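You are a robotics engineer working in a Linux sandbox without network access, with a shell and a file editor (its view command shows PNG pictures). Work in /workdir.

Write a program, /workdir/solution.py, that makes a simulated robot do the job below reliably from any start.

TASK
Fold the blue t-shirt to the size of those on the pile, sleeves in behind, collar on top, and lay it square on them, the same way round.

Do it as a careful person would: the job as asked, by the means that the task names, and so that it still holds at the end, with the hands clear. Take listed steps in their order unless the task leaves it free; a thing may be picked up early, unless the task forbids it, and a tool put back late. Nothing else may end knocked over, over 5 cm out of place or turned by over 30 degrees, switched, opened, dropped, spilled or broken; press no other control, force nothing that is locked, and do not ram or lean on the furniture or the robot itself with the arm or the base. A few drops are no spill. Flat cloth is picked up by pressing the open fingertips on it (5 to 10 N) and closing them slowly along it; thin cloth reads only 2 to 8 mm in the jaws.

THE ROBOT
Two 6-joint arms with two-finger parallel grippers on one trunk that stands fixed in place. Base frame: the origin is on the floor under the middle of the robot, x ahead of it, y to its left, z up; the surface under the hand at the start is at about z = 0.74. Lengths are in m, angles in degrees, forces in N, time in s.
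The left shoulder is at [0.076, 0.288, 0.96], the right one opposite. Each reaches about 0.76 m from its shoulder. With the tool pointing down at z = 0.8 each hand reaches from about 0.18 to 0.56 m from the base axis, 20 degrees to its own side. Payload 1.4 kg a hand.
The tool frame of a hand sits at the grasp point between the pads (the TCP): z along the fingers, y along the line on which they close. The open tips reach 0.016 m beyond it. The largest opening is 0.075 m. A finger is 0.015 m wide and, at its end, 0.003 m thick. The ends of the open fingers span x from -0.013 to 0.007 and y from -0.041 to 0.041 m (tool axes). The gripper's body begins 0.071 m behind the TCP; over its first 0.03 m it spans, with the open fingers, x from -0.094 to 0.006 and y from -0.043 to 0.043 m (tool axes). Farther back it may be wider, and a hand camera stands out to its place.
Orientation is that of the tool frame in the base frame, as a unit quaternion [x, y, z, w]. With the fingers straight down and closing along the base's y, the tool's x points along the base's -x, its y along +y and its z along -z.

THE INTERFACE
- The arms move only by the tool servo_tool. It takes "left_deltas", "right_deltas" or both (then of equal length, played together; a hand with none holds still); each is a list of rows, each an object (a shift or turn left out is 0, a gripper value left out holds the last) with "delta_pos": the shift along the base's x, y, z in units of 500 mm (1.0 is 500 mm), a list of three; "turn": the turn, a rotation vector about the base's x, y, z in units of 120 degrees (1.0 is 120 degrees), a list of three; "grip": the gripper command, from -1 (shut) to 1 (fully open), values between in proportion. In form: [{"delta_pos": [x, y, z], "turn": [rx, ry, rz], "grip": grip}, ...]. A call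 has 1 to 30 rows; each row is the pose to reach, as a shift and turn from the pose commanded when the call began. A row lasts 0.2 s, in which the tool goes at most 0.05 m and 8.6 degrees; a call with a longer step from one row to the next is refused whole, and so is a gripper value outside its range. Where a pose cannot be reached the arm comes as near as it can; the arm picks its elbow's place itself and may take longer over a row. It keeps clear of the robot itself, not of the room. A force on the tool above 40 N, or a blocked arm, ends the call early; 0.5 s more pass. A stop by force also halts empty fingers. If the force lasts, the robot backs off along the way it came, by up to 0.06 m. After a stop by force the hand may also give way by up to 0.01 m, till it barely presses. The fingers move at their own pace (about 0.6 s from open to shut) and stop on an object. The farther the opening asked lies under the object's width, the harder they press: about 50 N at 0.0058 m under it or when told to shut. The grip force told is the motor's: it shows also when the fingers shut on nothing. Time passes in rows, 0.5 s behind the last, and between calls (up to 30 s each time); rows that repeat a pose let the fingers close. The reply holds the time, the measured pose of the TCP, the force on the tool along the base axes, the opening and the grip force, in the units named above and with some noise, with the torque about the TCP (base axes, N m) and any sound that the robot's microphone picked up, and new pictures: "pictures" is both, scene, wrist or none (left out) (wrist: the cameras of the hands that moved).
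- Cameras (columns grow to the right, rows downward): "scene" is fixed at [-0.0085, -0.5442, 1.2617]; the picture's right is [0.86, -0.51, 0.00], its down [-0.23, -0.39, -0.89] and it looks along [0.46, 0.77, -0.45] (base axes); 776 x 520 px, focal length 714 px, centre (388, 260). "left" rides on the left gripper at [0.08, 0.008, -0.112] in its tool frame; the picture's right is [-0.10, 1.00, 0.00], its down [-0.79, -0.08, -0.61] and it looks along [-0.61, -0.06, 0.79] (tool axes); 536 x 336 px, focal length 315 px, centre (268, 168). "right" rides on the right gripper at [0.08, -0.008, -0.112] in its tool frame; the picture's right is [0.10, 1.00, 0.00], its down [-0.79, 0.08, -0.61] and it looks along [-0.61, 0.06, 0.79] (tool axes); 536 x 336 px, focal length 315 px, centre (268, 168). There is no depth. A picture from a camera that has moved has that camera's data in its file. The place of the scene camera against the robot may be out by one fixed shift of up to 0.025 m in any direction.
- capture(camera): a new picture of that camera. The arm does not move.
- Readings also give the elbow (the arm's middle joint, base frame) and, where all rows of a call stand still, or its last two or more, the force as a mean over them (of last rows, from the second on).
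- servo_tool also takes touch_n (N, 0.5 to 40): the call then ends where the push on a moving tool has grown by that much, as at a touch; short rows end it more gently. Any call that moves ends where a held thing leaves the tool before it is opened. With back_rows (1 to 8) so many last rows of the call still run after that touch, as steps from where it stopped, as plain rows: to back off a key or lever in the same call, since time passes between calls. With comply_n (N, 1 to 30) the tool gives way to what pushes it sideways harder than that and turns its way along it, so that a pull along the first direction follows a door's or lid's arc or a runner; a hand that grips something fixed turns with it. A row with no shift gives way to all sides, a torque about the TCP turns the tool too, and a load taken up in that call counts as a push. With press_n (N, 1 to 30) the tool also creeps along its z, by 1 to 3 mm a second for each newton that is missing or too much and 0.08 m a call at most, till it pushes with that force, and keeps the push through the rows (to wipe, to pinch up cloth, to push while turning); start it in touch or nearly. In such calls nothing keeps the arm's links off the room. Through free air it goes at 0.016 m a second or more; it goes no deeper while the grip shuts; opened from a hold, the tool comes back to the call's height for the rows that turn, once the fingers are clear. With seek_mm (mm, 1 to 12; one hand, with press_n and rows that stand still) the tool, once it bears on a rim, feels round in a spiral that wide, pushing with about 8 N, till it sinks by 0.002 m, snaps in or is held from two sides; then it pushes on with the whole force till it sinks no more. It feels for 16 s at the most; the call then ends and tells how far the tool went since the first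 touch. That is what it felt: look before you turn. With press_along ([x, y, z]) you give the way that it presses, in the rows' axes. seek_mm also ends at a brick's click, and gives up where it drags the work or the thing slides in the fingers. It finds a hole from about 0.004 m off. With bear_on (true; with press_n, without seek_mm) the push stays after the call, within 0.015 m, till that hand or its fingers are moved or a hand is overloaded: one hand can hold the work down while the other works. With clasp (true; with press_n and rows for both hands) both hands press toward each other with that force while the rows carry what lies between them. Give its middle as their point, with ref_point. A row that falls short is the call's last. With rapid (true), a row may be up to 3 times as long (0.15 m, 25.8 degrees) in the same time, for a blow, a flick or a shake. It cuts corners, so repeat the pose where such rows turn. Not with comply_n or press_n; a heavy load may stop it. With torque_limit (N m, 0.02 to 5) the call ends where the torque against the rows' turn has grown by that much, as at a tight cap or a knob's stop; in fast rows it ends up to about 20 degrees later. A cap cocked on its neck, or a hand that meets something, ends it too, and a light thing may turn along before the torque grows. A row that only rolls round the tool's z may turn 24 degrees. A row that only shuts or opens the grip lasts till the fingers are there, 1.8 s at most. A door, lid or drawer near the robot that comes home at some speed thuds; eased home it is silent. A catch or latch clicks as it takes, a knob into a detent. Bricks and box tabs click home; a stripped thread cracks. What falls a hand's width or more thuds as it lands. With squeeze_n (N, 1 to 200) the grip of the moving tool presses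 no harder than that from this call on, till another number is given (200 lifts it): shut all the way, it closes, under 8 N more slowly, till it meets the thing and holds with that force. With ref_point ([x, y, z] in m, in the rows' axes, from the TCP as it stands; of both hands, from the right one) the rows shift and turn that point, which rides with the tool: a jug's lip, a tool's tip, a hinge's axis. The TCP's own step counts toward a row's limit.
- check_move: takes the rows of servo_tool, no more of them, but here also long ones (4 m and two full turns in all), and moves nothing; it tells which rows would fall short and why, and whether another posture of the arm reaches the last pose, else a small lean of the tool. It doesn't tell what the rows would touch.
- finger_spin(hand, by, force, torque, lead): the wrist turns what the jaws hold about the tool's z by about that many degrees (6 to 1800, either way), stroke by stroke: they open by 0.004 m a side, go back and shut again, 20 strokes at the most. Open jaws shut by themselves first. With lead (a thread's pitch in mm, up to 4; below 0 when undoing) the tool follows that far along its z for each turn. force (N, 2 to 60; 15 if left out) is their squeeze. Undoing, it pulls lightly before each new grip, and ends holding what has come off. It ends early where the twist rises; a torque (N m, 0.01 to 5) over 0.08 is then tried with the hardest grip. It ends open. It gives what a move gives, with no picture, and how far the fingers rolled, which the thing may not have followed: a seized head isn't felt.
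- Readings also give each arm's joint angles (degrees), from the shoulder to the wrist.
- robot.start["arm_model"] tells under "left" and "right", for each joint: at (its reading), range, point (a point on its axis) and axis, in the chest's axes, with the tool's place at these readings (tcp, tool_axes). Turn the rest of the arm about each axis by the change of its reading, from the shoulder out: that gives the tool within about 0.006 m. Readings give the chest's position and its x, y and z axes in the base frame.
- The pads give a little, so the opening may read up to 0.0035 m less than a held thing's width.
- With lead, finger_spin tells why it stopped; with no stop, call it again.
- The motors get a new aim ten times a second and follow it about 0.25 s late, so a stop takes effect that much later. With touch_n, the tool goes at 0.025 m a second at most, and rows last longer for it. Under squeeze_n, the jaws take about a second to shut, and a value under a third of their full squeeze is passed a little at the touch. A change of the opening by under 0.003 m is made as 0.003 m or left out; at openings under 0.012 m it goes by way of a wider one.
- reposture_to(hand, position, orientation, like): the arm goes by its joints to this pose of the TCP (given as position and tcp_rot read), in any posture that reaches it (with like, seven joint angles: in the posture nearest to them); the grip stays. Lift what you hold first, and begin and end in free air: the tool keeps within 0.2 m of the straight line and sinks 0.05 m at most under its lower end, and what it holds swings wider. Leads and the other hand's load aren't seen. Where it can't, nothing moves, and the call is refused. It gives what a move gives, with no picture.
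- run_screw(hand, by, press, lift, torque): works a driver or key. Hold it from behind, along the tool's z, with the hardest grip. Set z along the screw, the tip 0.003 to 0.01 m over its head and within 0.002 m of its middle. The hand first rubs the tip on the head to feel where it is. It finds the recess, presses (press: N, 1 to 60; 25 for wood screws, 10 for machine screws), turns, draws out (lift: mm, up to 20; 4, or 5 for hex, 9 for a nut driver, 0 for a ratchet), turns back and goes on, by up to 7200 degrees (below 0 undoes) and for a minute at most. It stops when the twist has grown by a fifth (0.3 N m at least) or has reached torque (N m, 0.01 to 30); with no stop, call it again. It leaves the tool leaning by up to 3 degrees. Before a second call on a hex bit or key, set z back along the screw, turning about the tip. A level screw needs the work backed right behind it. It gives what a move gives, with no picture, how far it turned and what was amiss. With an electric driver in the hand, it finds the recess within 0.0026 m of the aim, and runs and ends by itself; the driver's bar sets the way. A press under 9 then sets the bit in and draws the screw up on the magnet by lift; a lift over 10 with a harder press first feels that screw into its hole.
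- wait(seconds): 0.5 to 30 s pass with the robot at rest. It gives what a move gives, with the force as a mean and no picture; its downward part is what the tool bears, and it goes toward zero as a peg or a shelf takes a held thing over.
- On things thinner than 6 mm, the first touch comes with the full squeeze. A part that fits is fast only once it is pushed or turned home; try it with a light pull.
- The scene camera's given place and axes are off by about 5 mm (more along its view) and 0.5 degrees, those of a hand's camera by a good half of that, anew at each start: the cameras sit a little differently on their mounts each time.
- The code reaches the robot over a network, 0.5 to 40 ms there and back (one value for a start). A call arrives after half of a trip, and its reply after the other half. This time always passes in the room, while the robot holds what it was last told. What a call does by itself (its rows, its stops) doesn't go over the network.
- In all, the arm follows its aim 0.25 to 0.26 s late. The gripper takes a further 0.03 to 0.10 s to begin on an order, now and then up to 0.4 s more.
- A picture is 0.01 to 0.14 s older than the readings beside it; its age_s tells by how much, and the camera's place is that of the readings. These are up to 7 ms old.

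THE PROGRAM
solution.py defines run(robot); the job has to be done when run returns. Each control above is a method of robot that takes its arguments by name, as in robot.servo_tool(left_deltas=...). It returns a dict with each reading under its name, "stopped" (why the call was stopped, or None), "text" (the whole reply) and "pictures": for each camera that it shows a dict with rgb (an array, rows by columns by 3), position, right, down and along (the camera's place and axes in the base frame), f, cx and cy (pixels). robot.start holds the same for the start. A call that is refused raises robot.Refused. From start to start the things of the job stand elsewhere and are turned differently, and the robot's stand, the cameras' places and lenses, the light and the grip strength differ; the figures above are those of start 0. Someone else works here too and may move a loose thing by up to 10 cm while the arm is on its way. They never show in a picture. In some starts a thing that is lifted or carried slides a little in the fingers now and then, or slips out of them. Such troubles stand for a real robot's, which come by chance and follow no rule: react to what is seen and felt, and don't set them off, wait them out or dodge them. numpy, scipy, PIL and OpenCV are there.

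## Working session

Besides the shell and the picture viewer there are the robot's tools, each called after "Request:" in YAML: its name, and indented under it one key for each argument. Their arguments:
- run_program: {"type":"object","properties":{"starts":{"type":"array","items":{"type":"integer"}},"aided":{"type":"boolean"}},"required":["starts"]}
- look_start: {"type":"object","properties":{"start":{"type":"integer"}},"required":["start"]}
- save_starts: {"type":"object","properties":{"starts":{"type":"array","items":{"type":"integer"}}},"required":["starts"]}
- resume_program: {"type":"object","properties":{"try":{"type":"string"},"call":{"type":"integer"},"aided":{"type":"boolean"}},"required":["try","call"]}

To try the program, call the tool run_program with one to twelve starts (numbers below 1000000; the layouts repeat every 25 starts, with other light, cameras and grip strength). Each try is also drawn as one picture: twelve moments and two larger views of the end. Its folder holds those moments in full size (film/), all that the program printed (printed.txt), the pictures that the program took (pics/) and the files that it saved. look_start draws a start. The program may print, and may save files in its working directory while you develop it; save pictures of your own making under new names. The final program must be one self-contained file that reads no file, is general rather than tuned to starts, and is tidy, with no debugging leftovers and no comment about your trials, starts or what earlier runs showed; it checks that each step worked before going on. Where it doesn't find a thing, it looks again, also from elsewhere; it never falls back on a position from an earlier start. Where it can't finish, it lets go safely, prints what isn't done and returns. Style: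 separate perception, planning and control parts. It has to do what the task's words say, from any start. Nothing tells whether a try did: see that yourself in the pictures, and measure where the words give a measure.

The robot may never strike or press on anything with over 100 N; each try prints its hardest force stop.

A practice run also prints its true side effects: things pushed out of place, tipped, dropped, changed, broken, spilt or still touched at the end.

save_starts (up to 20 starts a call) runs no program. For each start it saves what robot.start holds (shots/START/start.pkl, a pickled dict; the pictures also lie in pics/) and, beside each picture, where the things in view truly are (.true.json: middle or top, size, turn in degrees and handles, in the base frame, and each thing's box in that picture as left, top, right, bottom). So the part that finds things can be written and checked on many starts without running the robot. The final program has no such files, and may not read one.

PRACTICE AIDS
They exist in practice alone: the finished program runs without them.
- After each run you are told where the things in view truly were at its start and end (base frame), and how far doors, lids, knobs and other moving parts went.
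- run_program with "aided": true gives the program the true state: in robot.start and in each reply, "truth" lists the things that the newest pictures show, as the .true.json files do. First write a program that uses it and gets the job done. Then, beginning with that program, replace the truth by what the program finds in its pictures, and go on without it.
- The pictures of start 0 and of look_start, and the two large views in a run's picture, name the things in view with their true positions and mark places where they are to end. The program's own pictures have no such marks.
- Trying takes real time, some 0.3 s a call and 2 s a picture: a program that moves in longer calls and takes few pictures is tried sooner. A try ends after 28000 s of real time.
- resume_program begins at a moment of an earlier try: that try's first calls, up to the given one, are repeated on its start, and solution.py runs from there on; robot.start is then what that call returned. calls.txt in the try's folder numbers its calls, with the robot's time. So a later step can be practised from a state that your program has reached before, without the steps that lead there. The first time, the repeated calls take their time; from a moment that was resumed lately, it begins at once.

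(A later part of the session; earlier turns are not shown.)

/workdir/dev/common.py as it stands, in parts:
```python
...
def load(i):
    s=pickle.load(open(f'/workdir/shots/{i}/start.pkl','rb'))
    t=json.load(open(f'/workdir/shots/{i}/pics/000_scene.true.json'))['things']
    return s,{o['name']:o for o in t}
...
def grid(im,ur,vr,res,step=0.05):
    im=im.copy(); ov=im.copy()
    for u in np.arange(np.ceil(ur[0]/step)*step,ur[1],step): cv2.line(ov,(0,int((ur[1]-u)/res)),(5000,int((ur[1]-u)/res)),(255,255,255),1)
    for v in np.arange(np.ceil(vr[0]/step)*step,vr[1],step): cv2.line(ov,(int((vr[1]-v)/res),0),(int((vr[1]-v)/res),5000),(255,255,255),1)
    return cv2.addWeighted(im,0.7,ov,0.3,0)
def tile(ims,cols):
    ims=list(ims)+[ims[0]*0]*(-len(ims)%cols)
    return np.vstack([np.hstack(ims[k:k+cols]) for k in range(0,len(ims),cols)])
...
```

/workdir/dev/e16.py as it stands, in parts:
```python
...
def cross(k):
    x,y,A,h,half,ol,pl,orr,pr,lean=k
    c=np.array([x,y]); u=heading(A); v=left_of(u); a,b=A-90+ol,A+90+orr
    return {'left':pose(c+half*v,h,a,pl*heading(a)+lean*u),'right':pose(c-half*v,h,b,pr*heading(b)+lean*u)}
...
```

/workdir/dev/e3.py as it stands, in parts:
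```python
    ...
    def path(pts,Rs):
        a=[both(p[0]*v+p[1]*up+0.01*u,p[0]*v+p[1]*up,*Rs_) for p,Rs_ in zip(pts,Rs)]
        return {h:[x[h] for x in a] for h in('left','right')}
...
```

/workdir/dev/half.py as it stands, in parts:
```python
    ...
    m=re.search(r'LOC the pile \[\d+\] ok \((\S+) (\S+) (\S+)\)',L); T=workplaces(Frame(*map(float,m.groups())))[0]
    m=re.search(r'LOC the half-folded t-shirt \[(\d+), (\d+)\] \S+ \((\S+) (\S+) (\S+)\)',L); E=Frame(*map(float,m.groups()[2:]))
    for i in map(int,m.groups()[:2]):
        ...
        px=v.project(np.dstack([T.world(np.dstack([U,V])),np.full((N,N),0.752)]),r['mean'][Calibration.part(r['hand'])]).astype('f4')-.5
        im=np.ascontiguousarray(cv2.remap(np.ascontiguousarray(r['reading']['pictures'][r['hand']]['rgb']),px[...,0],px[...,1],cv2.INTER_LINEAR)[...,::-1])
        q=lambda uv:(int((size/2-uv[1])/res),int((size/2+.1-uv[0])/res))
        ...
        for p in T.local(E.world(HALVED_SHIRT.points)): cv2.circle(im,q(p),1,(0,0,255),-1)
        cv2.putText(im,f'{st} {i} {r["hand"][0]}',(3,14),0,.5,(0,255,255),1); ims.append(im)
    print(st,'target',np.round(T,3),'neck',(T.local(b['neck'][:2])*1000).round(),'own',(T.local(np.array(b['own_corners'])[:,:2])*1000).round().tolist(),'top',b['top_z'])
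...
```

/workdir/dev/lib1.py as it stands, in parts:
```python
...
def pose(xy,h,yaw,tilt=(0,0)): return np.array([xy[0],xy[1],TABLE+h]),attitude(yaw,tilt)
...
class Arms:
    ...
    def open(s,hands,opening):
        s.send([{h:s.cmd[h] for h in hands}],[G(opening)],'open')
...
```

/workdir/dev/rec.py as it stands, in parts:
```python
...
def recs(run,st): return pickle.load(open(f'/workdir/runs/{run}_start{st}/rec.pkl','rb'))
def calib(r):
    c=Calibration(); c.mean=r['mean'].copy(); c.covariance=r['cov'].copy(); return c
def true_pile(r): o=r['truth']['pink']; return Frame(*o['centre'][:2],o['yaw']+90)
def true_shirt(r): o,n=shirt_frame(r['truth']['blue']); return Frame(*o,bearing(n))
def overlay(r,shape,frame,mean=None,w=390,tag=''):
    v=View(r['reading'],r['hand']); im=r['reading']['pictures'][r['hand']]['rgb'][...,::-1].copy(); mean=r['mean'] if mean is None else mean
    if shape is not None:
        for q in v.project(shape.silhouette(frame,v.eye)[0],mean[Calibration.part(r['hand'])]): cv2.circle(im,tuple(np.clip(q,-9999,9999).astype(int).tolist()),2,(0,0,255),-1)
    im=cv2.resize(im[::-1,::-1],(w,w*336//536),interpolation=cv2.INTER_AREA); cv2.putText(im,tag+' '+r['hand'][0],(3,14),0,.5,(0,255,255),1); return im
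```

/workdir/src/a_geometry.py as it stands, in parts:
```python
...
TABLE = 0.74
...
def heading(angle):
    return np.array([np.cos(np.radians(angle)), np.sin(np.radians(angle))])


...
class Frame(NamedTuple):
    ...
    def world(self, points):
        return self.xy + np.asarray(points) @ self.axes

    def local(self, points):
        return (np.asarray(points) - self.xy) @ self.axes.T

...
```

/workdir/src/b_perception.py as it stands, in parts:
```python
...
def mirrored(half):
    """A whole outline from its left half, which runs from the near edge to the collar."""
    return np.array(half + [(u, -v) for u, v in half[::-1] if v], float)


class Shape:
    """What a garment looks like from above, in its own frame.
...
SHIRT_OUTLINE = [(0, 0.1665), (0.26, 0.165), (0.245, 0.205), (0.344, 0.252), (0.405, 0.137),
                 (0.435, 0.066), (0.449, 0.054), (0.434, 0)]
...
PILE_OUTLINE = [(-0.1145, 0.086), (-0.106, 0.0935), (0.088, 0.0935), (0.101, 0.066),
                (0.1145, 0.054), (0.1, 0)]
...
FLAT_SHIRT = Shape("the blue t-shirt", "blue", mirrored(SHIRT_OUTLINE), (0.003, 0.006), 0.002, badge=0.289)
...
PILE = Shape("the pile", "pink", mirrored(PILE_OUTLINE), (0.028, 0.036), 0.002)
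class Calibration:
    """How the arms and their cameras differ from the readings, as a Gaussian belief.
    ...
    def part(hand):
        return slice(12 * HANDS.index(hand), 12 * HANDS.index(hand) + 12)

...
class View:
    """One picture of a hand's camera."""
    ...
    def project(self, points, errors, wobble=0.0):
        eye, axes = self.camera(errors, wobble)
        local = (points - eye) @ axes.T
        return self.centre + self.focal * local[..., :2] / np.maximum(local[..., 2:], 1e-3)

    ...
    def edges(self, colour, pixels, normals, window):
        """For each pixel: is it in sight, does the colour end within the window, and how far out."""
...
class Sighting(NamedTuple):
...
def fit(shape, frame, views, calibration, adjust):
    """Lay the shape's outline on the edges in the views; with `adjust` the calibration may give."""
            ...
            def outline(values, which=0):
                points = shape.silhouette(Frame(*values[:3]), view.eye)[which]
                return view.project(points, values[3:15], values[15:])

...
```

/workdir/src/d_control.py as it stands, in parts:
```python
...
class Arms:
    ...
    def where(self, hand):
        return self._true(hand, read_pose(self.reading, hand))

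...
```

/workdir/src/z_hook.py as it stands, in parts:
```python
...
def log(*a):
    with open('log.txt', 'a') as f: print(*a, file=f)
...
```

View /workdir/v/a.png

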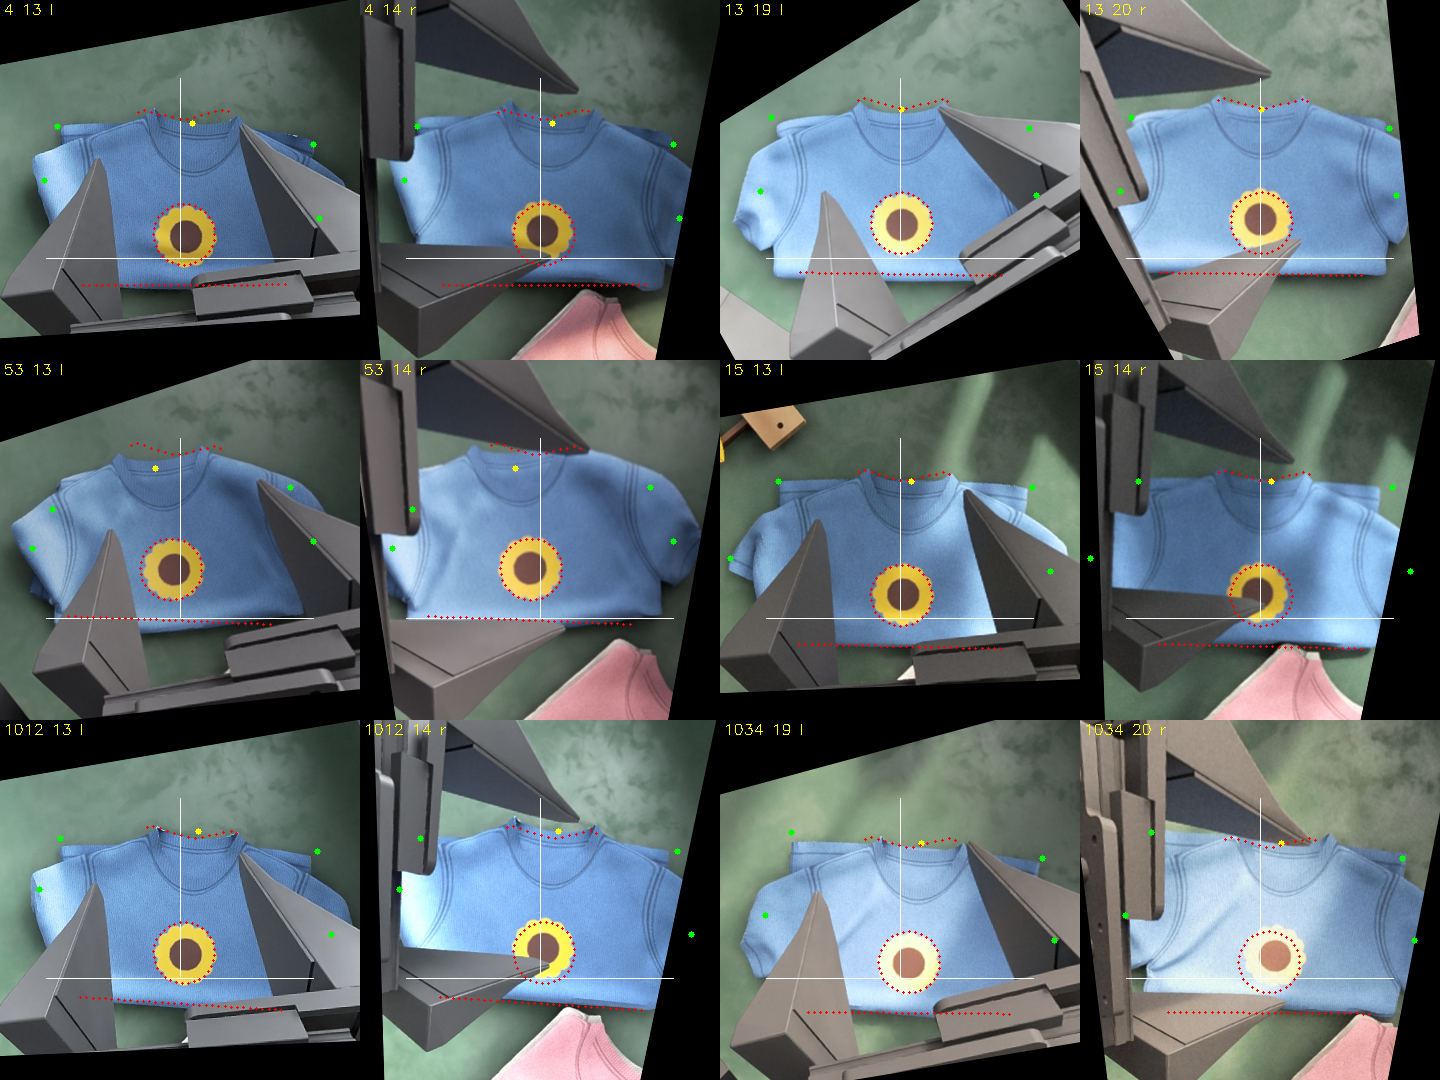

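```bash
cd /workdir && cat > dev/bundle.py <<'EOF'
import sys,re,glob; sys.path.insert(0,'/workdir/dev'); from rec import *
import scipy.sparse as sp, scipy.sparse.linalg as spl
np.set_printoptions(suppress=True,precision=2,linewidth=200)
obs=[]; keys=[]
for d in sys.argv[1:]:
    run,st=d.split('_start'); run=run.split('/')[-1]; R=recs(run,st); L=open(d+'/log.txt').read(); k=len(keys); keys.append((run,st))
    for name,ids,ok in re.findall(r'LOC the (blue t-shirt|pile) \[([\d, ]+)\] (\S+)',L):
        for i in map(int,ids.split(',')):
            r=R[i]; shape=FLAT_SHIRT if name!='pile' else PILE
            if shape is PILE and ('pink' not in r['truth'] or 'fold_onto_pile' in r['by'] or r['truth']['blue']['top_z']>0.79 or not any('pink' in o['name'] for o in r['reading'].get('truth',[{'name':'pink'}]) ) and False): continue
            if shape is PILE and ok!='ok': continue
            v=View(r['reading'],r['hand']); v.evidence=None
            obs.append(dict(k=k,v=v,shape=shape,F=true_shirt(r) if shape is FLAT_SHIRT else true_pile(r),i=i,mean=r['mean'],by=r['by']))
    last=[o for o in obs if o['k']==k]
    keys[k]=(run,st,R[-1]['mean'])
print(len(obs),'views')
pickle.dump((keys,[dict(o,v=o['v'].__dict__|{'posture':None,'pose':tuple(o['v'].pose)},shape=o['shape'].name,F=tuple(o['F'])) for o in obs]),open('/workdir/v/obs.pkl','wb'))
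EOF
python dev/bundle.py runs/026_start* runs/027_start*; ls -la v/obs.pkl; free -g; grep -h "LOC the pile" runs/026*/log.txt runs/027*/log.txt | cut -c1-120 | grep ok | head -70
```

```text
               total        used        free      shared  buff/cache   available
Mem:               3           0           3           0           0           3
Swap:              0           0           0
LOC the pile [2] ok (0.332 -0.434 0.2) sup 0.57 spread 2.3 err [5.1 0.8] -0.8
LOC the pile [7] ok (0.325 -0.432 0.1) sup 0.61 spread 2.7 err [-1.8  2.9] -0.9
LOC the pile [8] ok (0.321 -0.436 -0.6) sup 0.65 spread 3.0 err [-5.8 -0.6] -1.6
LOC the pile [11, 12] ok (0.315 -0.185 1.4) sup 0.51 spread 2.9 err [-14.4  -8.7] 0.4
LOC the pile [4] ok (0.385 -0.340 1.9) sup 0.62 spread 3.1 err [ 7.6 -5.1] 0.9
LOC the pile [9] ok (0.381 -0.335 1.0) sup 0.59 spread 3.1 err [4.4 0.3] -0.0
LOC the pile [17, 18] ok (0.364 -0.178 -1.6) sup 0.53 spread 4.5 err [-15.9 -13. ] -2.6
LOC the pile [4] ok (0.435 -0.389 0.9) sup 0.73 spread 2.4 err [ 7.7 -3.6] -0.1
LOC the pile [9] ok (0.437 -0.381 1.3) sup 0.59 spread 2.8 err [9.9 4.2] 0.3
LOC the pile [10] ok (0.432 -0.378 0.4) sup 0.65 spread 2.8 err [5.  7.2] -0.6
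LOC the pile [17, 18] ok (0.424 -0.210 7.3) sup 0.56 spread 2.6 err [ -2.6 -20.4] 5.3
LOC the pile [2] ok (0.331 -0.535 0.5) sup 0.60 spread 3.2 err [4.3 0.2] -0.5
LOC the pile [7] ok (0.329 -0.531 -1.0) sup 0.60 spread 3.4 err [1.7 3.5] -2.0
LOC the pile [8] ok (0.326 -0.541 -0.7) sup 0.65 spread 3.1 err [-0.5 -6.4] -1.7
LOC the pile [11, 12] ok (0.325 -0.176 -0.3) sup 0.55 spread 2.7 err [-9.4 -1.2] -0.3
LOC the pile [2] ok (0.337 -0.428 -1.0) sup 0.59 spread 2.5 err [9.7 6.7] -2.0
LOC the pile [7] ok (0.334 -0.430 -0.4) sup 0.57 spread 2.7 err [7.4 4.7] -1.4
LOC the pile [8] ok (0.332 -0.431 -1.1) sup 0.65 spread 2.9 err [5.1 3.9] -2.1
LOC the pile [11, 12] ok (0.332 -0.187 2.5) sup 0.54 spread 2.9 err [ 2.6 -9.7] 0.5
LOC the pile [4] ok (0.375 -0.335 -0.1) sup 0.79 spread 2.2 err [-2.2 -0.3] -1.1
LOC the pile [9] ok (0.386 -0.340 -3.0) sup 0.55 spread 2.9 err [ 8.7 -5. ] -4.0
LOC the pile [10] ok (0.374 -0.339 -3.1) sup 0.65 spread 2.8 err [-3.1 -3.9] -4.1
LOC the pile [11, 12] ok (0.388 -0.149 -2.0) sup 0.55 spread 2.0 err [9.8 5. ] -3.0Traceback (most recent call last):
  File "/workdir/dev/bundle.py", line 15, in <module>
    keys[k]=(run,st,R[-1]['mean'])
                    ~^^^^
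IndexError: list index out of range
ls: cannot access 'v/obs.pkl': No such file or directory
```

```bash
cd /workdir && cat > dev/bundle.py <<'EOF'
import sys,re,glob; sys.path.insert(0,'/workdir/dev'); from rec import *
np.set_printoptions(suppress=True,precision=2,linewidth=200)
obs=[]; keys=[]; means=[]
for d in sys.argv[1:]:
    run,st=d.split('_start'); run=run.split('/')[-1]; R=recs(run,st); L=open(d+'/log.txt').read(); k=len(keys); keys.append(st); means.append(R[-1]['mean'].copy())
    for name,ids,ok in re.findall(r'LOC the (blue t-shirt|pile) \[([\d, ]+)\] (\S+)',L):
        for i in map(int,ids.split(',')):
            r=R[i]; shape=FLAT_SHIRT if name!='pile' else PILE
            if shape is PILE and (ok!='ok' or 'fold_onto_pile' in r['by'] or r['truth']['blue']['top_z']>0.79): continue
            v=View(r['reading'],r['hand']); v.evidence=None; v.contrast={shape.colour:v.contrast[shape.colour]}
            obs.append(dict(k=k,v=v,shape=shape,F=true_shirt(r) if shape is FLAT_SHIRT else true_pile(r),i=i,by=r['by']))
print(len(obs),'views')
def torque(v):
    P=v.posture; m=lambda p:p
    com=v.pose.tip-0.11*v.pose.rot[:,2]-0.02*v.pose.rot[:,0]
    lev=P.levers+np.cross(P.axes,com-v.pose.tip)
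    t=-lev[:,2]*9.8; t[1]*=2; t[2]*=1.5; return t
# shared: shirt outline (8x2) + heights(2) + badge(2); pile outline(6x2) + heights(2); sag(5), backlash(5)
S0=np.r_[np.ravel(SHIRT_OUTLINE),FLAT_SHIRT.heights,FLAT_SHIRT.badge,Shape.BADGE_RADIUS,np.ravel(PILE_OUTLINE),PILE.heights,np.zeros(12),0,0,0]
SS=np.r_[np.full(16,.01),.004,.004,.01,.004,np.full(12,.015),.015,.015,np.full(12,1.),0.01,0.01,1.]
def param(shape):
    out=shape.outline; idx=[]
    for j,(a,b) in enumerate(zip(out,np.roll(out,-1,0))):
        c=max(1,int(np.linalg.norm(b-a)/0.008)); idx+=[(j,(t+.5)/c) for t in range(c)]
    return np.array([i for i,_ in idx]),np.array([t for _,t in idx])
PAR={s:param(s) for s in (FLAT_SHIRT,PILE)}
def marks(shape,S):
    o,n=(0,8) if shape is FLAT_SHIRT else (20,6); half=S[o:o+2*n].reshape(n,2).copy(); half[-1,1]=0
    out=mirrored([tuple(p) for p in half]); j,t=PAR[shape]; P=out[j]*(1-t[:,None])+np.roll(out,-1,0)[j]*t[:,None]; h=S[o+2*n:o+2*n+2]; lo=np.full(len(P),h[0])
    if shape is FLAT_SHIRT:
        P=np.vstack([P,[(S[18],0)+S[19]*heading(a) for a in np.linspace(0,360,32,endpoint=False)]]); lo=np.r_[lo,np.full(32,h[1])]
    return P,lo,h[1]
NS=len(S0); x=np.r_[S0,np.ravel(means),np.zeros(3*len(obs))]; prior=np.r_[S0,np.zeros(24*len(keys)+3*len(obs))]
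info=np.diag(np.r_[SS**-2,np.zeros(24*len(keys)),np.full(3*len(obs),.25**-2)])
for k in range(len(keys)): s=slice(NS+24*k,NS+24*k+24); info[s,s]=np.linalg.inv(Calibration().covariance)
for j in map(int,os.environ.get('FIX','').split()): info[j,j]=1e16
for o in obs: o['tau']=torque(o['v'])
def pix(o,z,along=False):
    S,e,w=z[:NS],z[NS:NS+12].copy(),z[NS+12:]; sh=o['shape']; v=o['v']; F=o['F']
    P,lo,hi=marks(sh,S); W=F.world(P); N=sh.normals@F.axes
    if sh is PILE: W=W+S[46:48]
    zz=TABLE+np.where(((v.eye[:2]-F.world(sh.points))*N).sum(1)>0,lo,hi)
    if along: W=W+.002*N[:,::-1]*(1,-1)
    e[:6]+=S[34:40]*o['tau']+S[40:46]*np.tanh(o['tau']/.05)
    return v.project(np.c_[W,zz],e,w)
for window in (20,12,8,5,4,4,4):
    H=info.copy(); g=info@(prior-x); st=[]
    for n,o in enumerate(obs):
        v=o['v']; own=np.r_[0:NS,NS+24*o['k']+np.arange(24)[Calibration.part(v.hand)],NS+24*len(keys)+3*n+np.arange(3)]
        p=pix(o,x[own]); a=pix(o,x[own],True)-p; nr=a[:,::-1]*(1,-1)/np.linalg.norm(a,axis=1,keepdims=True)
        ins,f,off=v.edges(o['shape'].colour,p,nr,window); off=off-x[48]
        J=np.array([((pix(o,x[own]+d)-p)*nr).sum(1)/1e-6 for d in 1e-6*np.eye(len(own))]).T; J[:,48]=1
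        w=f/(1+(off/(window/2.5))**2)/2**2
        H[np.ix_(own,own)]+=J.T@(J*w[:,None]); g[own]+=J.T@(off*w); o['res']=(ins,f,off); st.append(np.abs(off[f]))
    x+=np.linalg.solve(H,g); print(window,np.median(np.concatenate(st)))
S=x[:NS]; sd=np.sqrt(np.diag(np.linalg.inv(H)))[:NS]
print('shirt',(S[:16].reshape(8,2)*1000).round(1).tolist(),'h',S[16:18]*1000,'badge',S[18:20]*1000)
print('pile',(S[20:32].reshape(6,2)*1000).round(1).tolist(),'h',S[32:34]*1000,'shift',S[46:48]*1000,'grow',S[48])
print('sag',S[34:40],sd[34:40],'\nback',S[40:46],sd[40:46])
for k,key in enumerate(keys):
    e=x[NS+24*k:NS+24*k+24]; print(key,e[:6],e[6:9],e[9:12]*1000,'|',e[12:18],e[18:21],e[21:]*1000)
W=x[NS+24*len(keys):].reshape(-1,3); print('wobble rms',W.std(0))
for o,w in zip(obs,W):
    if o['shape'] is PILE: ins,f,off=o['res']; print(keys[o['k']],o['i'],o['v'].hand,ins.sum(),(f&(np.abs(off)<2)).sum(),w)
pickle.dump(dict(x=x,NS=NS,keys=keys,views=[(keys[o['k']],o['i'],o['shape'].name,pix(o,x[np.r_[0:NS,NS+24*o['k']+np.arange(24)[Calibration.part(o['v'].hand)],NS+24*len(keys)+3*n+np.arange(3)]])) for n,o in enumerate(obs)]),open('/workdir/v/bundle.pkl','wb'))
EOF
time python dev/bundle.py runs/027_start*
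```

```text
65 views
20 2.531117063923479
12 0.532829536342112
8 0.42989217931413604
5 0.40540129641657097
4 0.3959515635658779
4 0.390487650466559
4 0.3855408617975403
shirt [[-9.9, 167.4], [255.8, 167.9], [237.5, 211.5], [335.9, 268.4], [397.1, 152.7], [430.3, 68.9], [438.7, 60.1], [425.0, 0.0]] h [3.39 3.53] badge [283.85  38.05]
pile [[-117.6, 79.9], [-100.6, 89.9], [85.0, 93.0], [96.7, 61.7], [106.3, 51.8], [93.6, 0.0]] h [40.66 28.71] shift [-1.42 -0.23] grow -0.02893756596043016
sag [ 0.    0.24  0.1   1.18  0.86 -0.82] [1.   0.04 0.11 0.3  0.31 0.98] 
back [ 0.   -2.66  1.09 -0.21 -0.12 -0.5 ] [1.   0.53 0.48 0.08 0.14 0.22]
1012 [ 1.04  1.95 -2.44  3.5   0.49 -0.97] [ 0.33  0.65 -0.13] [-0.82  2.8   4.41] | [ 0.31  0.81 -1.42  1.58 -1.07 -1.48] [-0.04  0.12 -0.02] [ 2.71 -0.13 -2.56]
1034 [ 0.95  1.35 -2.88  5.1  -1.07  2.44] [-0.25  0.34 -0.1 ] [-3.19  2.06  3.66] | [ 0.21 -0.97  0.3  -0.97  0.37 -3.42] [ 0.08 -0.29 -0.08] [ 1.32  1.39 -3.51]
13 [ 1.42  1.46 -2.42  3.64 -1.17 -0.52] [0.03 0.12 0.02] [-3.36 -0.72  1.28] | [ 1.63 -2.67  3.09 -2.85 -3.72 -3.01] [ 0.51 -0.63 -0.12] [-3.49  2.21  0.81]
15 [ 0.31  1.3  -1.8   1.89  1.1  -2.41] [ 0.16  0.58 -0.03] [-1.18  0.38  3.57] | [ 0.37  0.12 -0.56  0.63 -0.22 -5.64] [0.19 0.28 0.03] [ 4.83 -1.57 -1.86]
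4 [ 1.03  0.78 -0.46  0.27 -1.51 -7.12] [-0.15 -0.17  0.08] [ 0.11 -2.62 -0.88] | [ 0.71 -1.23  1.05 -0.94 -2.46 -0.25] [ 0.26 -0.44 -0.06] [-3.07  1.09  2.66]
53 [-0.5  -3.72  6.85 -7.89 -2.02 -0.28] [-0.7  -1.24 -0.1 ] [  6.25   1.65 -11.05] | [-1.15 -0.   -1.13  1.71  1.19  3.06] [-0.32  0.32  0.06] [-1.87 -0.78  4.51]
wobble rms [0.21 0.23 0.12]
1012 2 right 72 63 [ 0.27 -0.15 -0.01]
1012 7 right 59 55 [ 0.28 -0.05 -0.03]
1012 8 right 28 25 [ 0.05 -0.02  0.12]
1012 11 right 20 20 [-0.25 -0.13 -0.03]
1012 12 left 42 36 [-0.08 -0.52  0.05]
1034 4 right 54 41 [ 0.25  0.06 -0.19]
1034 9 right 53 46 [-0.04  0.16 -0.09]
1034 17 right 0 0 [0. 0. 0.]
1034 18 left 41 39 [ 0.29 -0.35  0.04]
13 4 right 51 43 [-0.05  0.23 -0.14]
13 9 right 57 46 [-0.15  0.17 -0.14]
13 10 right 27 25 [-0.11  0.11  0.03]
13 17 right 0 0 [0. 0. 0.]
13 18 left 52 31 [ 0.31 -0.12  0.08]
15 2 right 52 39 [-0.02 -0.19  0.1 ]
15 7 right 52 46 [ 0.41 -0.21 -0.1 ]
15 8 right 30 25 [ 0.11  0.02 -0.02]
15 11 right 19 16 [-0.27 -0.12 -0.05]
15 12 left 49 43 [-0.02 -0.37 -0.05]
4 2 right 66 57 [-0.37  0.1   0.07]
4 7 right 61 51 [-0.14  0.07 -0.01]
4 8 right 28 28 [-0.07  0.09  0.09]
4 11 right 20 20 [ 0.28  0.02 -0.09]
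4 12 left 42 37 [ 0.07  0.21 -0.08]
53 4 right 53 44 [-0.18 -0.5   0.13]
53 9 right 56 52 [ 0.4  -0.03  0.1 ]
53 10 right 28 22 [ 0.01 -0.07  0.27]
53 11 right 44 41 [-0.47  0.04 -0.02]
53 12 left 61 50 [-0.42  0.79 -0.41]
real	0m7.477s
user	0m13.265s
sys	0m0.215s
```

```bash
cd /workdir && python - <<'EOF'
import sys; sys.path.insert(0,'/workdir/dev'); from rec import *
for st in (4,13,53,15,1012):
    r=recs('027',st)[0]; F=true_shirt(r); b=r['truth']['blue']; print(st,F.local(np.array(b['own_corners'])[:,:2])*1000,F.local(b['neck'][:2])*1000,b['top_z'],F.local(np.array(b['corners'])[:,:2])*1000,[c[2] for c in b['own_corners']],b['neck'][2])
EOF
FIX="0" python dev/bundle.py runs/027_start* | head -20
```

```text
4 [[  -0.3  166.5]
 [   0.3 -166.5]
 [ 346.2 -251.9]
 [ 345.8  253.1]] [434.5  -0. ] 0.748 [[  -0.3  166.5]
 [   0.3 -166.5]
 [ 346.2 -251.9]
 [ 345.8  253.1]] [0.742, 0.742, 0.743, 0.743] 0.742
13 [[   0.   166.2]
 [   0.  -166.2]
 [ 346.2 -253. ]
 [ 346.6  252. ]] [434.9  -0. ] 0.748 [[   0.   166.2]
 [   0.  -166.2]
 [ 346.2 -253. ]
 [ 346.6  252. ]] [0.742, 0.742, 0.743, 0.743] 0.742
53 [[   0.2  166.5]
 [  -0.2 -166.5]
 [ 346.5 -252.3]
 [ 346.2  252.4]] [434.3   0. ] 0.748 [[   0.2  166.5]
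 [  -0.2 -166.5]
 [ 346.5 -252.3]
 [ 346.2  252.4]] [0.742, 0.742, 0.743, 0.743] 0.742
15 [[   0.4  166.6]
 [  -0.4 -166.6]
 [ 346.4 -252.7]
 [ 345.6  252.1]] [434.3   0. ] 0.748 [[   0.4  166.6]
 [  -0.4 -166.6]
 [ 346.4 -252.7]
 [ 345.6  252.1]] [0.742, 0.742, 0.743, 0.743] 0.742
1012 [[  -0.1  166.5]
 [   0.1 -166.5]
 [ 346.2 -252.8]
 [ 345.9  251.9]] [433.9   0. ] 0.748 [[  -0.1  166.5]
 [   0.1 -166.5]
 [ 346.2 -252.8]
 [ 345.9  251.9]] [0.742, 0.742, 0.743, 0.743] 0.742
65 views
20 2.531117063923479
12 0.553171094897287
8 0.46340482886815926
5 0.43552351687932495
4 0.4311526859199947
4 0.42658235940494216
4 0.42711833266247223
shirt [[-0.0, 167.8], [262.9, 168.0], [246.0, 212.6], [344.5, 270.5], [405.3, 150.6], [437.7, 69.1], [446.5, 59.7], [433.1, 0.0]] h [4.57 4.82] badge [291.35  38.32]
pile [[-116.0, 79.1], [-99.9, 89.0], [84.5, 92.3], [96.6, 61.4], [105.9, 51.2], [93.8, 0.0]] h [30.17 30.75] shift [ 1.57 -1.3 ] grow 0.09879715202090747
sag [ 0.    0.15  0.35  0.36  0.96 -1.12] [1.   0.04 0.11 0.3  0.31 0.98] 
back [ 0.   -1.54 -0.65 -0.23 -0.39 -0.65] [1.   0.51 0.45 0.08 0.14 0.22]
1012 [ 1.66  2.28 -2.48  3.37  0.07 -0.42] [ 0.28  0.6  -0.13] [-0.89  3.06  3.48] | [ 0.01  0.84 -1.54  1.7  -0.43 -1.75] [0.04 0.27 0.04] [ 2.99 -1.36 -1.88]
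1034 [ 1.58  1.86 -3.58  5.51 -1.87  3.  ] [-0.25  0.55 -0.11] [-4.84  2.11  3.96] | [-0.28 -0.73 -0.18 -0.67  0.78 -3.87] [ 0.07 -0.23 -0.04] [ 0.63  0.34 -2.05]
13 [ 2.04  2.28 -3.19  3.74 -1.73 -0.05] [0.1  0.11 0.05] [-4.59 -1.28  0.22] | [ 1.33 -2.49  2.73 -2.64 -3.19 -3.3 ] [ 0.42 -0.46 -0.04] [-3.97  0.35  2.43]
15 [ 0.89  1.52 -1.74  1.92  0.77 -1.81] [ 0.03  0.46 -0.06] [-1.2  1.4  2.9] | [ 0.22  0.1  -0.89  1.02  0.37 -5.79] [0.23 0.4  0.1 ] [ 4.39 -2.95 -0.04]
4 [ 1.66  1.13 -0.8   0.3  -2.13 -6.58] [-0.14 -0.11  0.08] [-0.72 -2.49 -0.73] | [ 0.3  -1.03  0.85 -0.94 -1.74 -0.69] [ 0.35 -0.26 -0.  ] [-2.26 -0.1   2.79]
53 [-0.02 -3.26  6.39 -7.84 -2.23  0.17] [-0.79 -1.33 -0.08] [  6.52   1.53 -11.11] | [-1.27  0.11 -1.1   2.11  1.21  3.38] [-0.1   0.46  0.14] [-3.06 -2.2   5.03]
wobble rms [0.25 0.23 0.14]
1012 2 right 72 62 [ 0.37 -0.19 -0.02]
```

```bash
cd /workdir && cat > dev/q1.py <<'EOF'
import sys; sys.path.insert(0,'/workdir/dev'); from rec import *
B=pickle.load(open('v/bundle.pkl','rb')); ims=[]
want=[('15',0),('15',1),('15',3),('15',4),('15',2),('15',12),('53',12),('53',9),('15',8)]
for w in want:
    for st,i,name,px in B['views']:
        if (st,i)==w:
            r=recs('027',st)[i]; im=np.ascontiguousarray(r['reading']['pictures'][r['hand']]['rgb'][...,::-1])
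            for q in px: cv2.circle(im,tuple(np.clip(q-.5,-9999,9999).round().astype(int).tolist()),1,(0,0,255),-1)
            im=np.ascontiguousarray(im[::-1,::-1]); cv2.putText(im,f'{st} {i} {r["hand"][0]}',(3,14),0,.5,(0,255,255),1); ims.append(im)
cv2.imwrite('v/a.png',tile(ims,3))
EOF
python dev/q1.py
```

```text
(no output)
```

View /workdir/v/a.png

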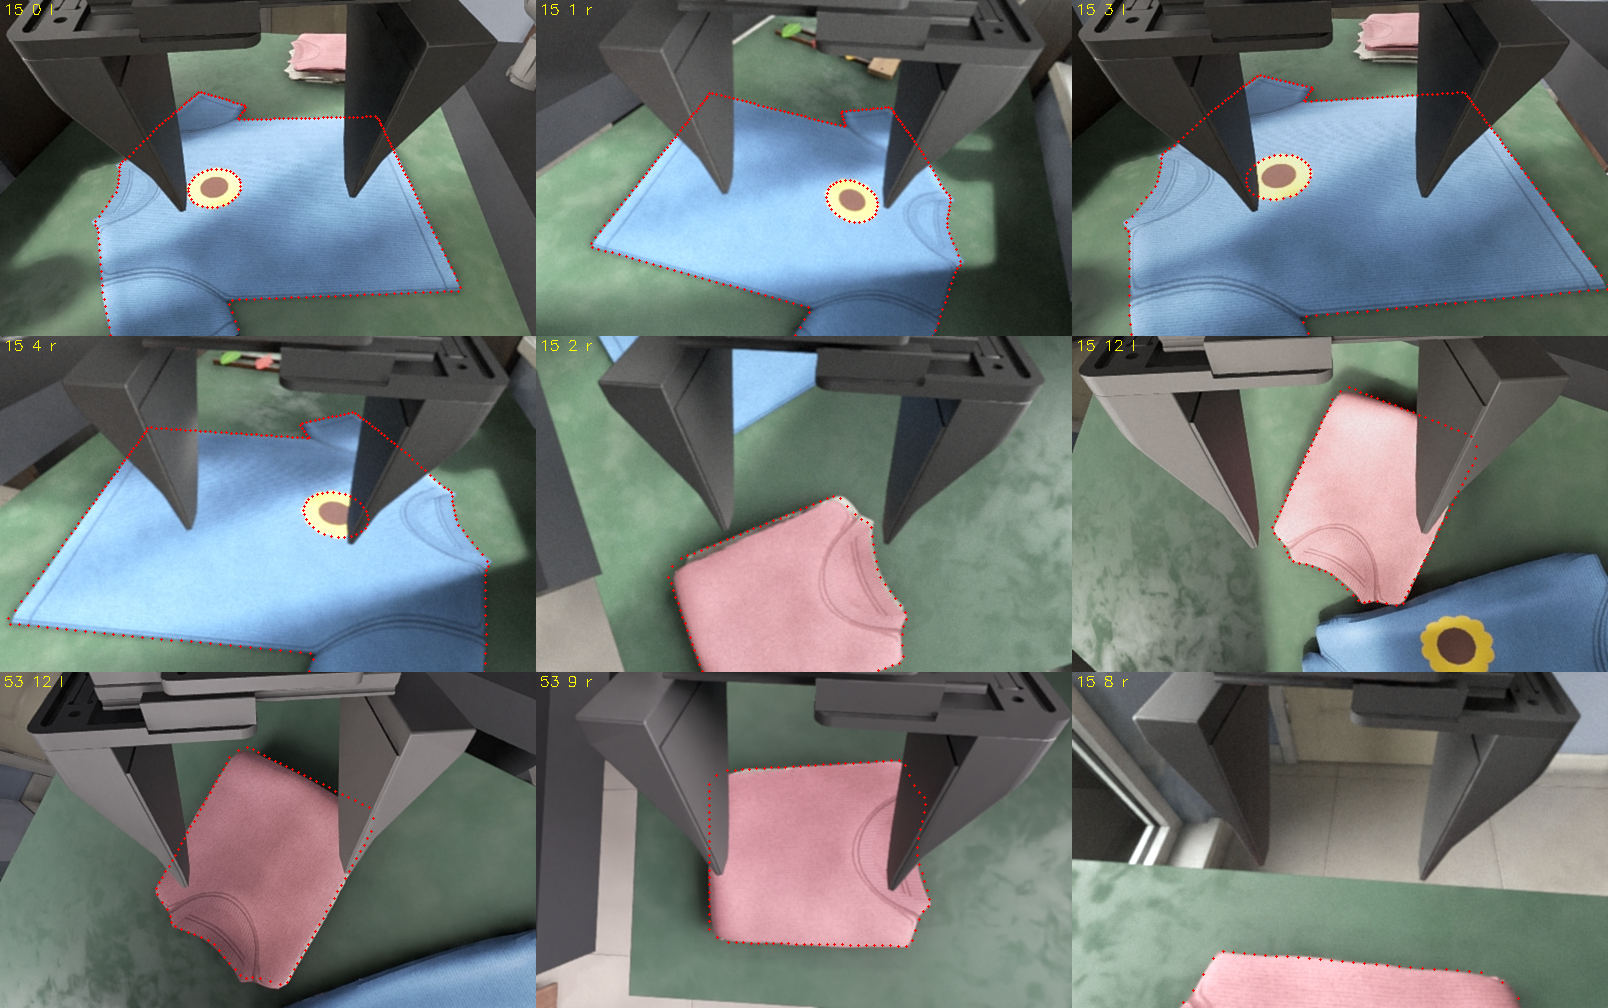

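```bash
cd /workdir && cat > dev/q2.py <<'EOF'
import sys,re; sys.path.insert(0,'/workdir/dev'); from rec import *
ims=[]
for st in ('53','1012'):
    R=recs('027',st); L=open(f'/workdir/runs/027_start{st}/log.txt').read()
    ids=re.findall(r'LOC the half-folded t-shirt \[(\d+), (\d+)\]',L)[-1]
    for i in ids: ims.append(overlay(R[int(i)],None,None,w=400,tag=st))
top=np.hstack(ims)
B=pickle.load(open('v/bundle.pkl','rb')); ims=[]
for st,i in (('15',3),('53',5),('4',4),('13',6)):
    r=recs('027',st)[i]; v=View(r['reading'],r['hand']); k=B['keys'].index(st); F=true_shirt(r)
    g=fit(FLAT_SHIRT,F,[v],calib(r),True); F=g.frame
    N=400; U,V=np.meshgrid(.46-np.arange(N)*.0005,.1-np.arange(N)*.0005,indexing='ij')
    px=v.project(np.dstack([F.world(np.dstack([U,V])),np.full((N,N),.746)]),g.mean[Calibration.part(v.hand)]).astype('f4')-.5
    im=np.ascontiguousarray(cv2.remap(np.ascontiguousarray(r['reading']['pictures'][r['hand']]['rgb']),px[...,0],px[...,1],cv2.INTER_CUBIC)[...,::-1])
    ims.append(grid(im,(.26,.46),(-.1,.1),.0005,.02))
cv2.imwrite('v/a.png',np.vstack([top,np.hstack(ims)]))
EOF
python dev/q2.py
```

```text
(no output)
```

View /workdir/v/a.png

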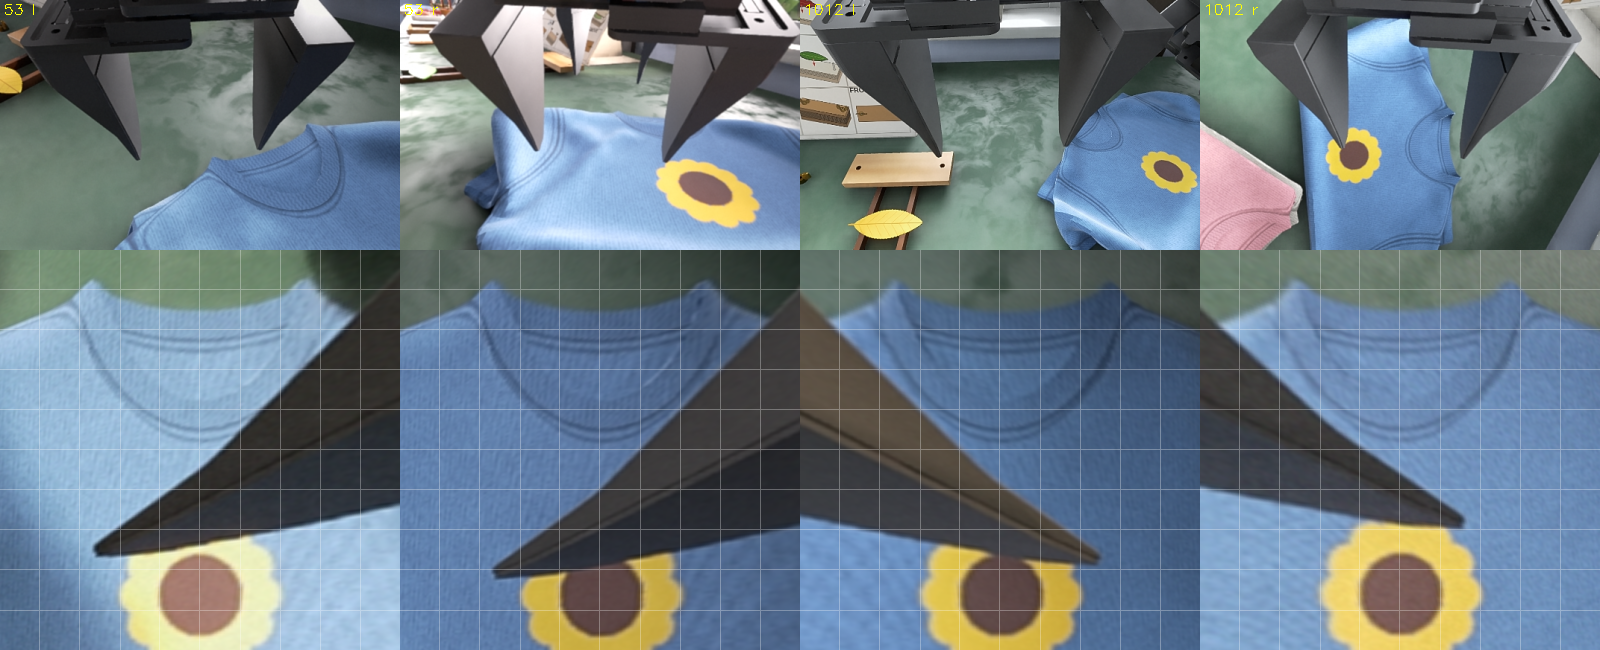

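```bash
cd /workdir && cat runs/02*/log.txt runs/01[5-9]*/log.txt 2>/dev/null | grep '>>' | sed 's/[0-9][0-9.]*/N/g' | sort | uniq -c | sort -rn | cut -c1-330 | head -20; grep -B1 -A2 ">>" runs/027_start4/log.txt runs/027_start1034/log.txt runs/027_start1012/log.txt -h | cut -c1-250 | head -50; cat runs/027_start53/printed.txt | tail -5; sed -n 1,6p runs/027_start53/calls.txt | cut -c1-200
```

```text
     36      >> right hand out of reach, approached as far as the arm can: row N (row N: the arm would meet the robot's body; short by N m and N degrees)
     11      >> right hand out of reach, approached as far as the arm can: row N (row N: joint N at its end (N is at the shoulder); short by N m and N degrees)
      8      >> right hand out of reach, approached as far as the arm can: row N (row N: the arm would meet the other arm; short by N m and N degrees)
      8      >> left hand out of reach, approached as far as the arm can: row N (row N: the arm would meet the robot's body; short by N m and N degrees)
      6   >> left hand out of reach, approached as far as the arm can: row N (row N: the arm would meet the other arm; short by N m and N degrees)
      5      >> stopped in row N (right hand): the held thing left the tool; the commanded pose is now the measured one
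      5      >> stopped in row N (left hand): the held thing left the tool; the commanded pose is now the measured one
      2   >> stopped in row N (left hand): the held thing left the tool; the commanded pose is now the measured one
      2   >> right hand out of reach, approached as far as the arm can: row N (row N: the arm would meet the other arm; short by N m and N degrees)
      1   >> left hand out of reach, approached as far as the arm can: row N (row N: the arm would meet the robot's body; short by N m and N degrees)
      1      >> stopped in row N (left hand): the arm was blocked (arm near the other arm); the commanded pose is now the measured one
#34 t=116 _run_code.fold_onto_pile.fly | l [399. 167. 153.] e[0. 0. 0.] Fz 7.6 gap 0.0746 0N
  >> left hand out of reach, approached as far as the arm can: row 11 (row 11: the arm would meet the other arm; short by 0.015 m and 0.0 degrees)
#35 t=117 _run_code.fold_onto_pile.fly | l [406. 169. 153.] e[0. 0. 0.] Fz 7.0 gap 0.0746 0N | r [402. -15. 211.] e[0. 0. 0.] Fz -5.5 gap 0.0748 0N
  >> right hand out of reach, approached as far as the arm can: row 5 (row 5: the arm would meet the other arm; short by 0.007 m and 5.0 degrees)
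LOC the half-folded t-shirt [15, 16] ok (0.379 -0.028 47.0) sup 0.77 spread 4.9 neck [201.9  -8.6]
#36 t=120 fold_onto_pile.take.pinch | l [449. 132. 22.] e[ 25. -23. -3.] Fz 2.4 gap 0.0646 0N | r [316. 56. 29.] e[-9. 21. 2.] Fz -2.6 gap 0.0649 0N
--
#41 t=137 _run_module_as_main._run_code.fold_onto_pile | l [445. 39. 353.] e[0. 0. 0.] Fz -0.9 gap 0.0000 33N | r [285. 3. 390.] e[0. 0. 0.] Fz -0.4 gap 0.0051 42N
  >> stopped in row 18 (left hand): the held thing left the tool; the commanded pose is now the measured one
Traceback (most recent call last):
  File "solution.py", line 900, in run
--
#16 t=54 _run_code.fold_in_half.release | l [272. 96. 10.] e[0. 0. 0.] Fz 0.7 gap 0.0194 0N | r [494. -92. 11.] e[0. 0. 0.] Fz 0.8 gap 0.0205 0N
  >> left hand out of reach, approached as far as the arm can: row 6 (row 6: the arm would meet the robot's body; short by 0.007 m and 0.0 degrees)
#17 t=56 _run_code.fold_in_half.release | l [263. 88. 165.] e[-3. 0. -4.] Fz -3.3 gap 0.0194 0N | r [ 482. -106. 159.] e[-7. -6. -9.] Fz -1.7 gap 0.0205 0N
#18 t=58 overhead.rest.fly | l [270. 315. 240.] e[ 0. -5. 0.] Fz -3.1 gap 0.0750 0N
--
#34 t=112 _run_code.fold_onto_pile.fly | l [320. 266. 215.] e[0. 0. 0.] Fz -1.6 gap 0.0746 0N
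  >> left hand out of reach, approached as far as the arm can: row 4 (row 4: the arm would meet the other arm; short by 0.019 m and 3.0 degrees)
#35 t=113 _run_code.fold_onto_pile.fly | l [325. 263. 214.] e[0. 0. 0.] Fz -2.8 gap 0.0746 0N | r [441. 19. 212.] e[0. 0. 0.] Fz 2.0 gap 0.0749 0N
  >> left hand out of reach, approached as far as the arm can: row 2 (row 2: the arm would meet the other arm; short by 0.009 m and 2.0 degrees)
LOC the half-folded t-shirt [15, 16] ok (0.390 -0.047 45.3) sup 0.85 spread 4.0 neck [217.7  -7.8]
#36 t=116 fold_onto_pile.take.pinch | l [448. 136. 25.] e[ 2. -0. 2.] Fz -0.3 gap 0.0646 0N | r [339. 24. 24.] e[-0. -1. -2.] Fz -2.2 gap 0.0650 0N
1 5.4 s servo_tool
2 5.5 s capture
3 5.5 s capture
4 8.9 s servo_tool
5 12.4 s servo_tool
6 12.4 s capture
```

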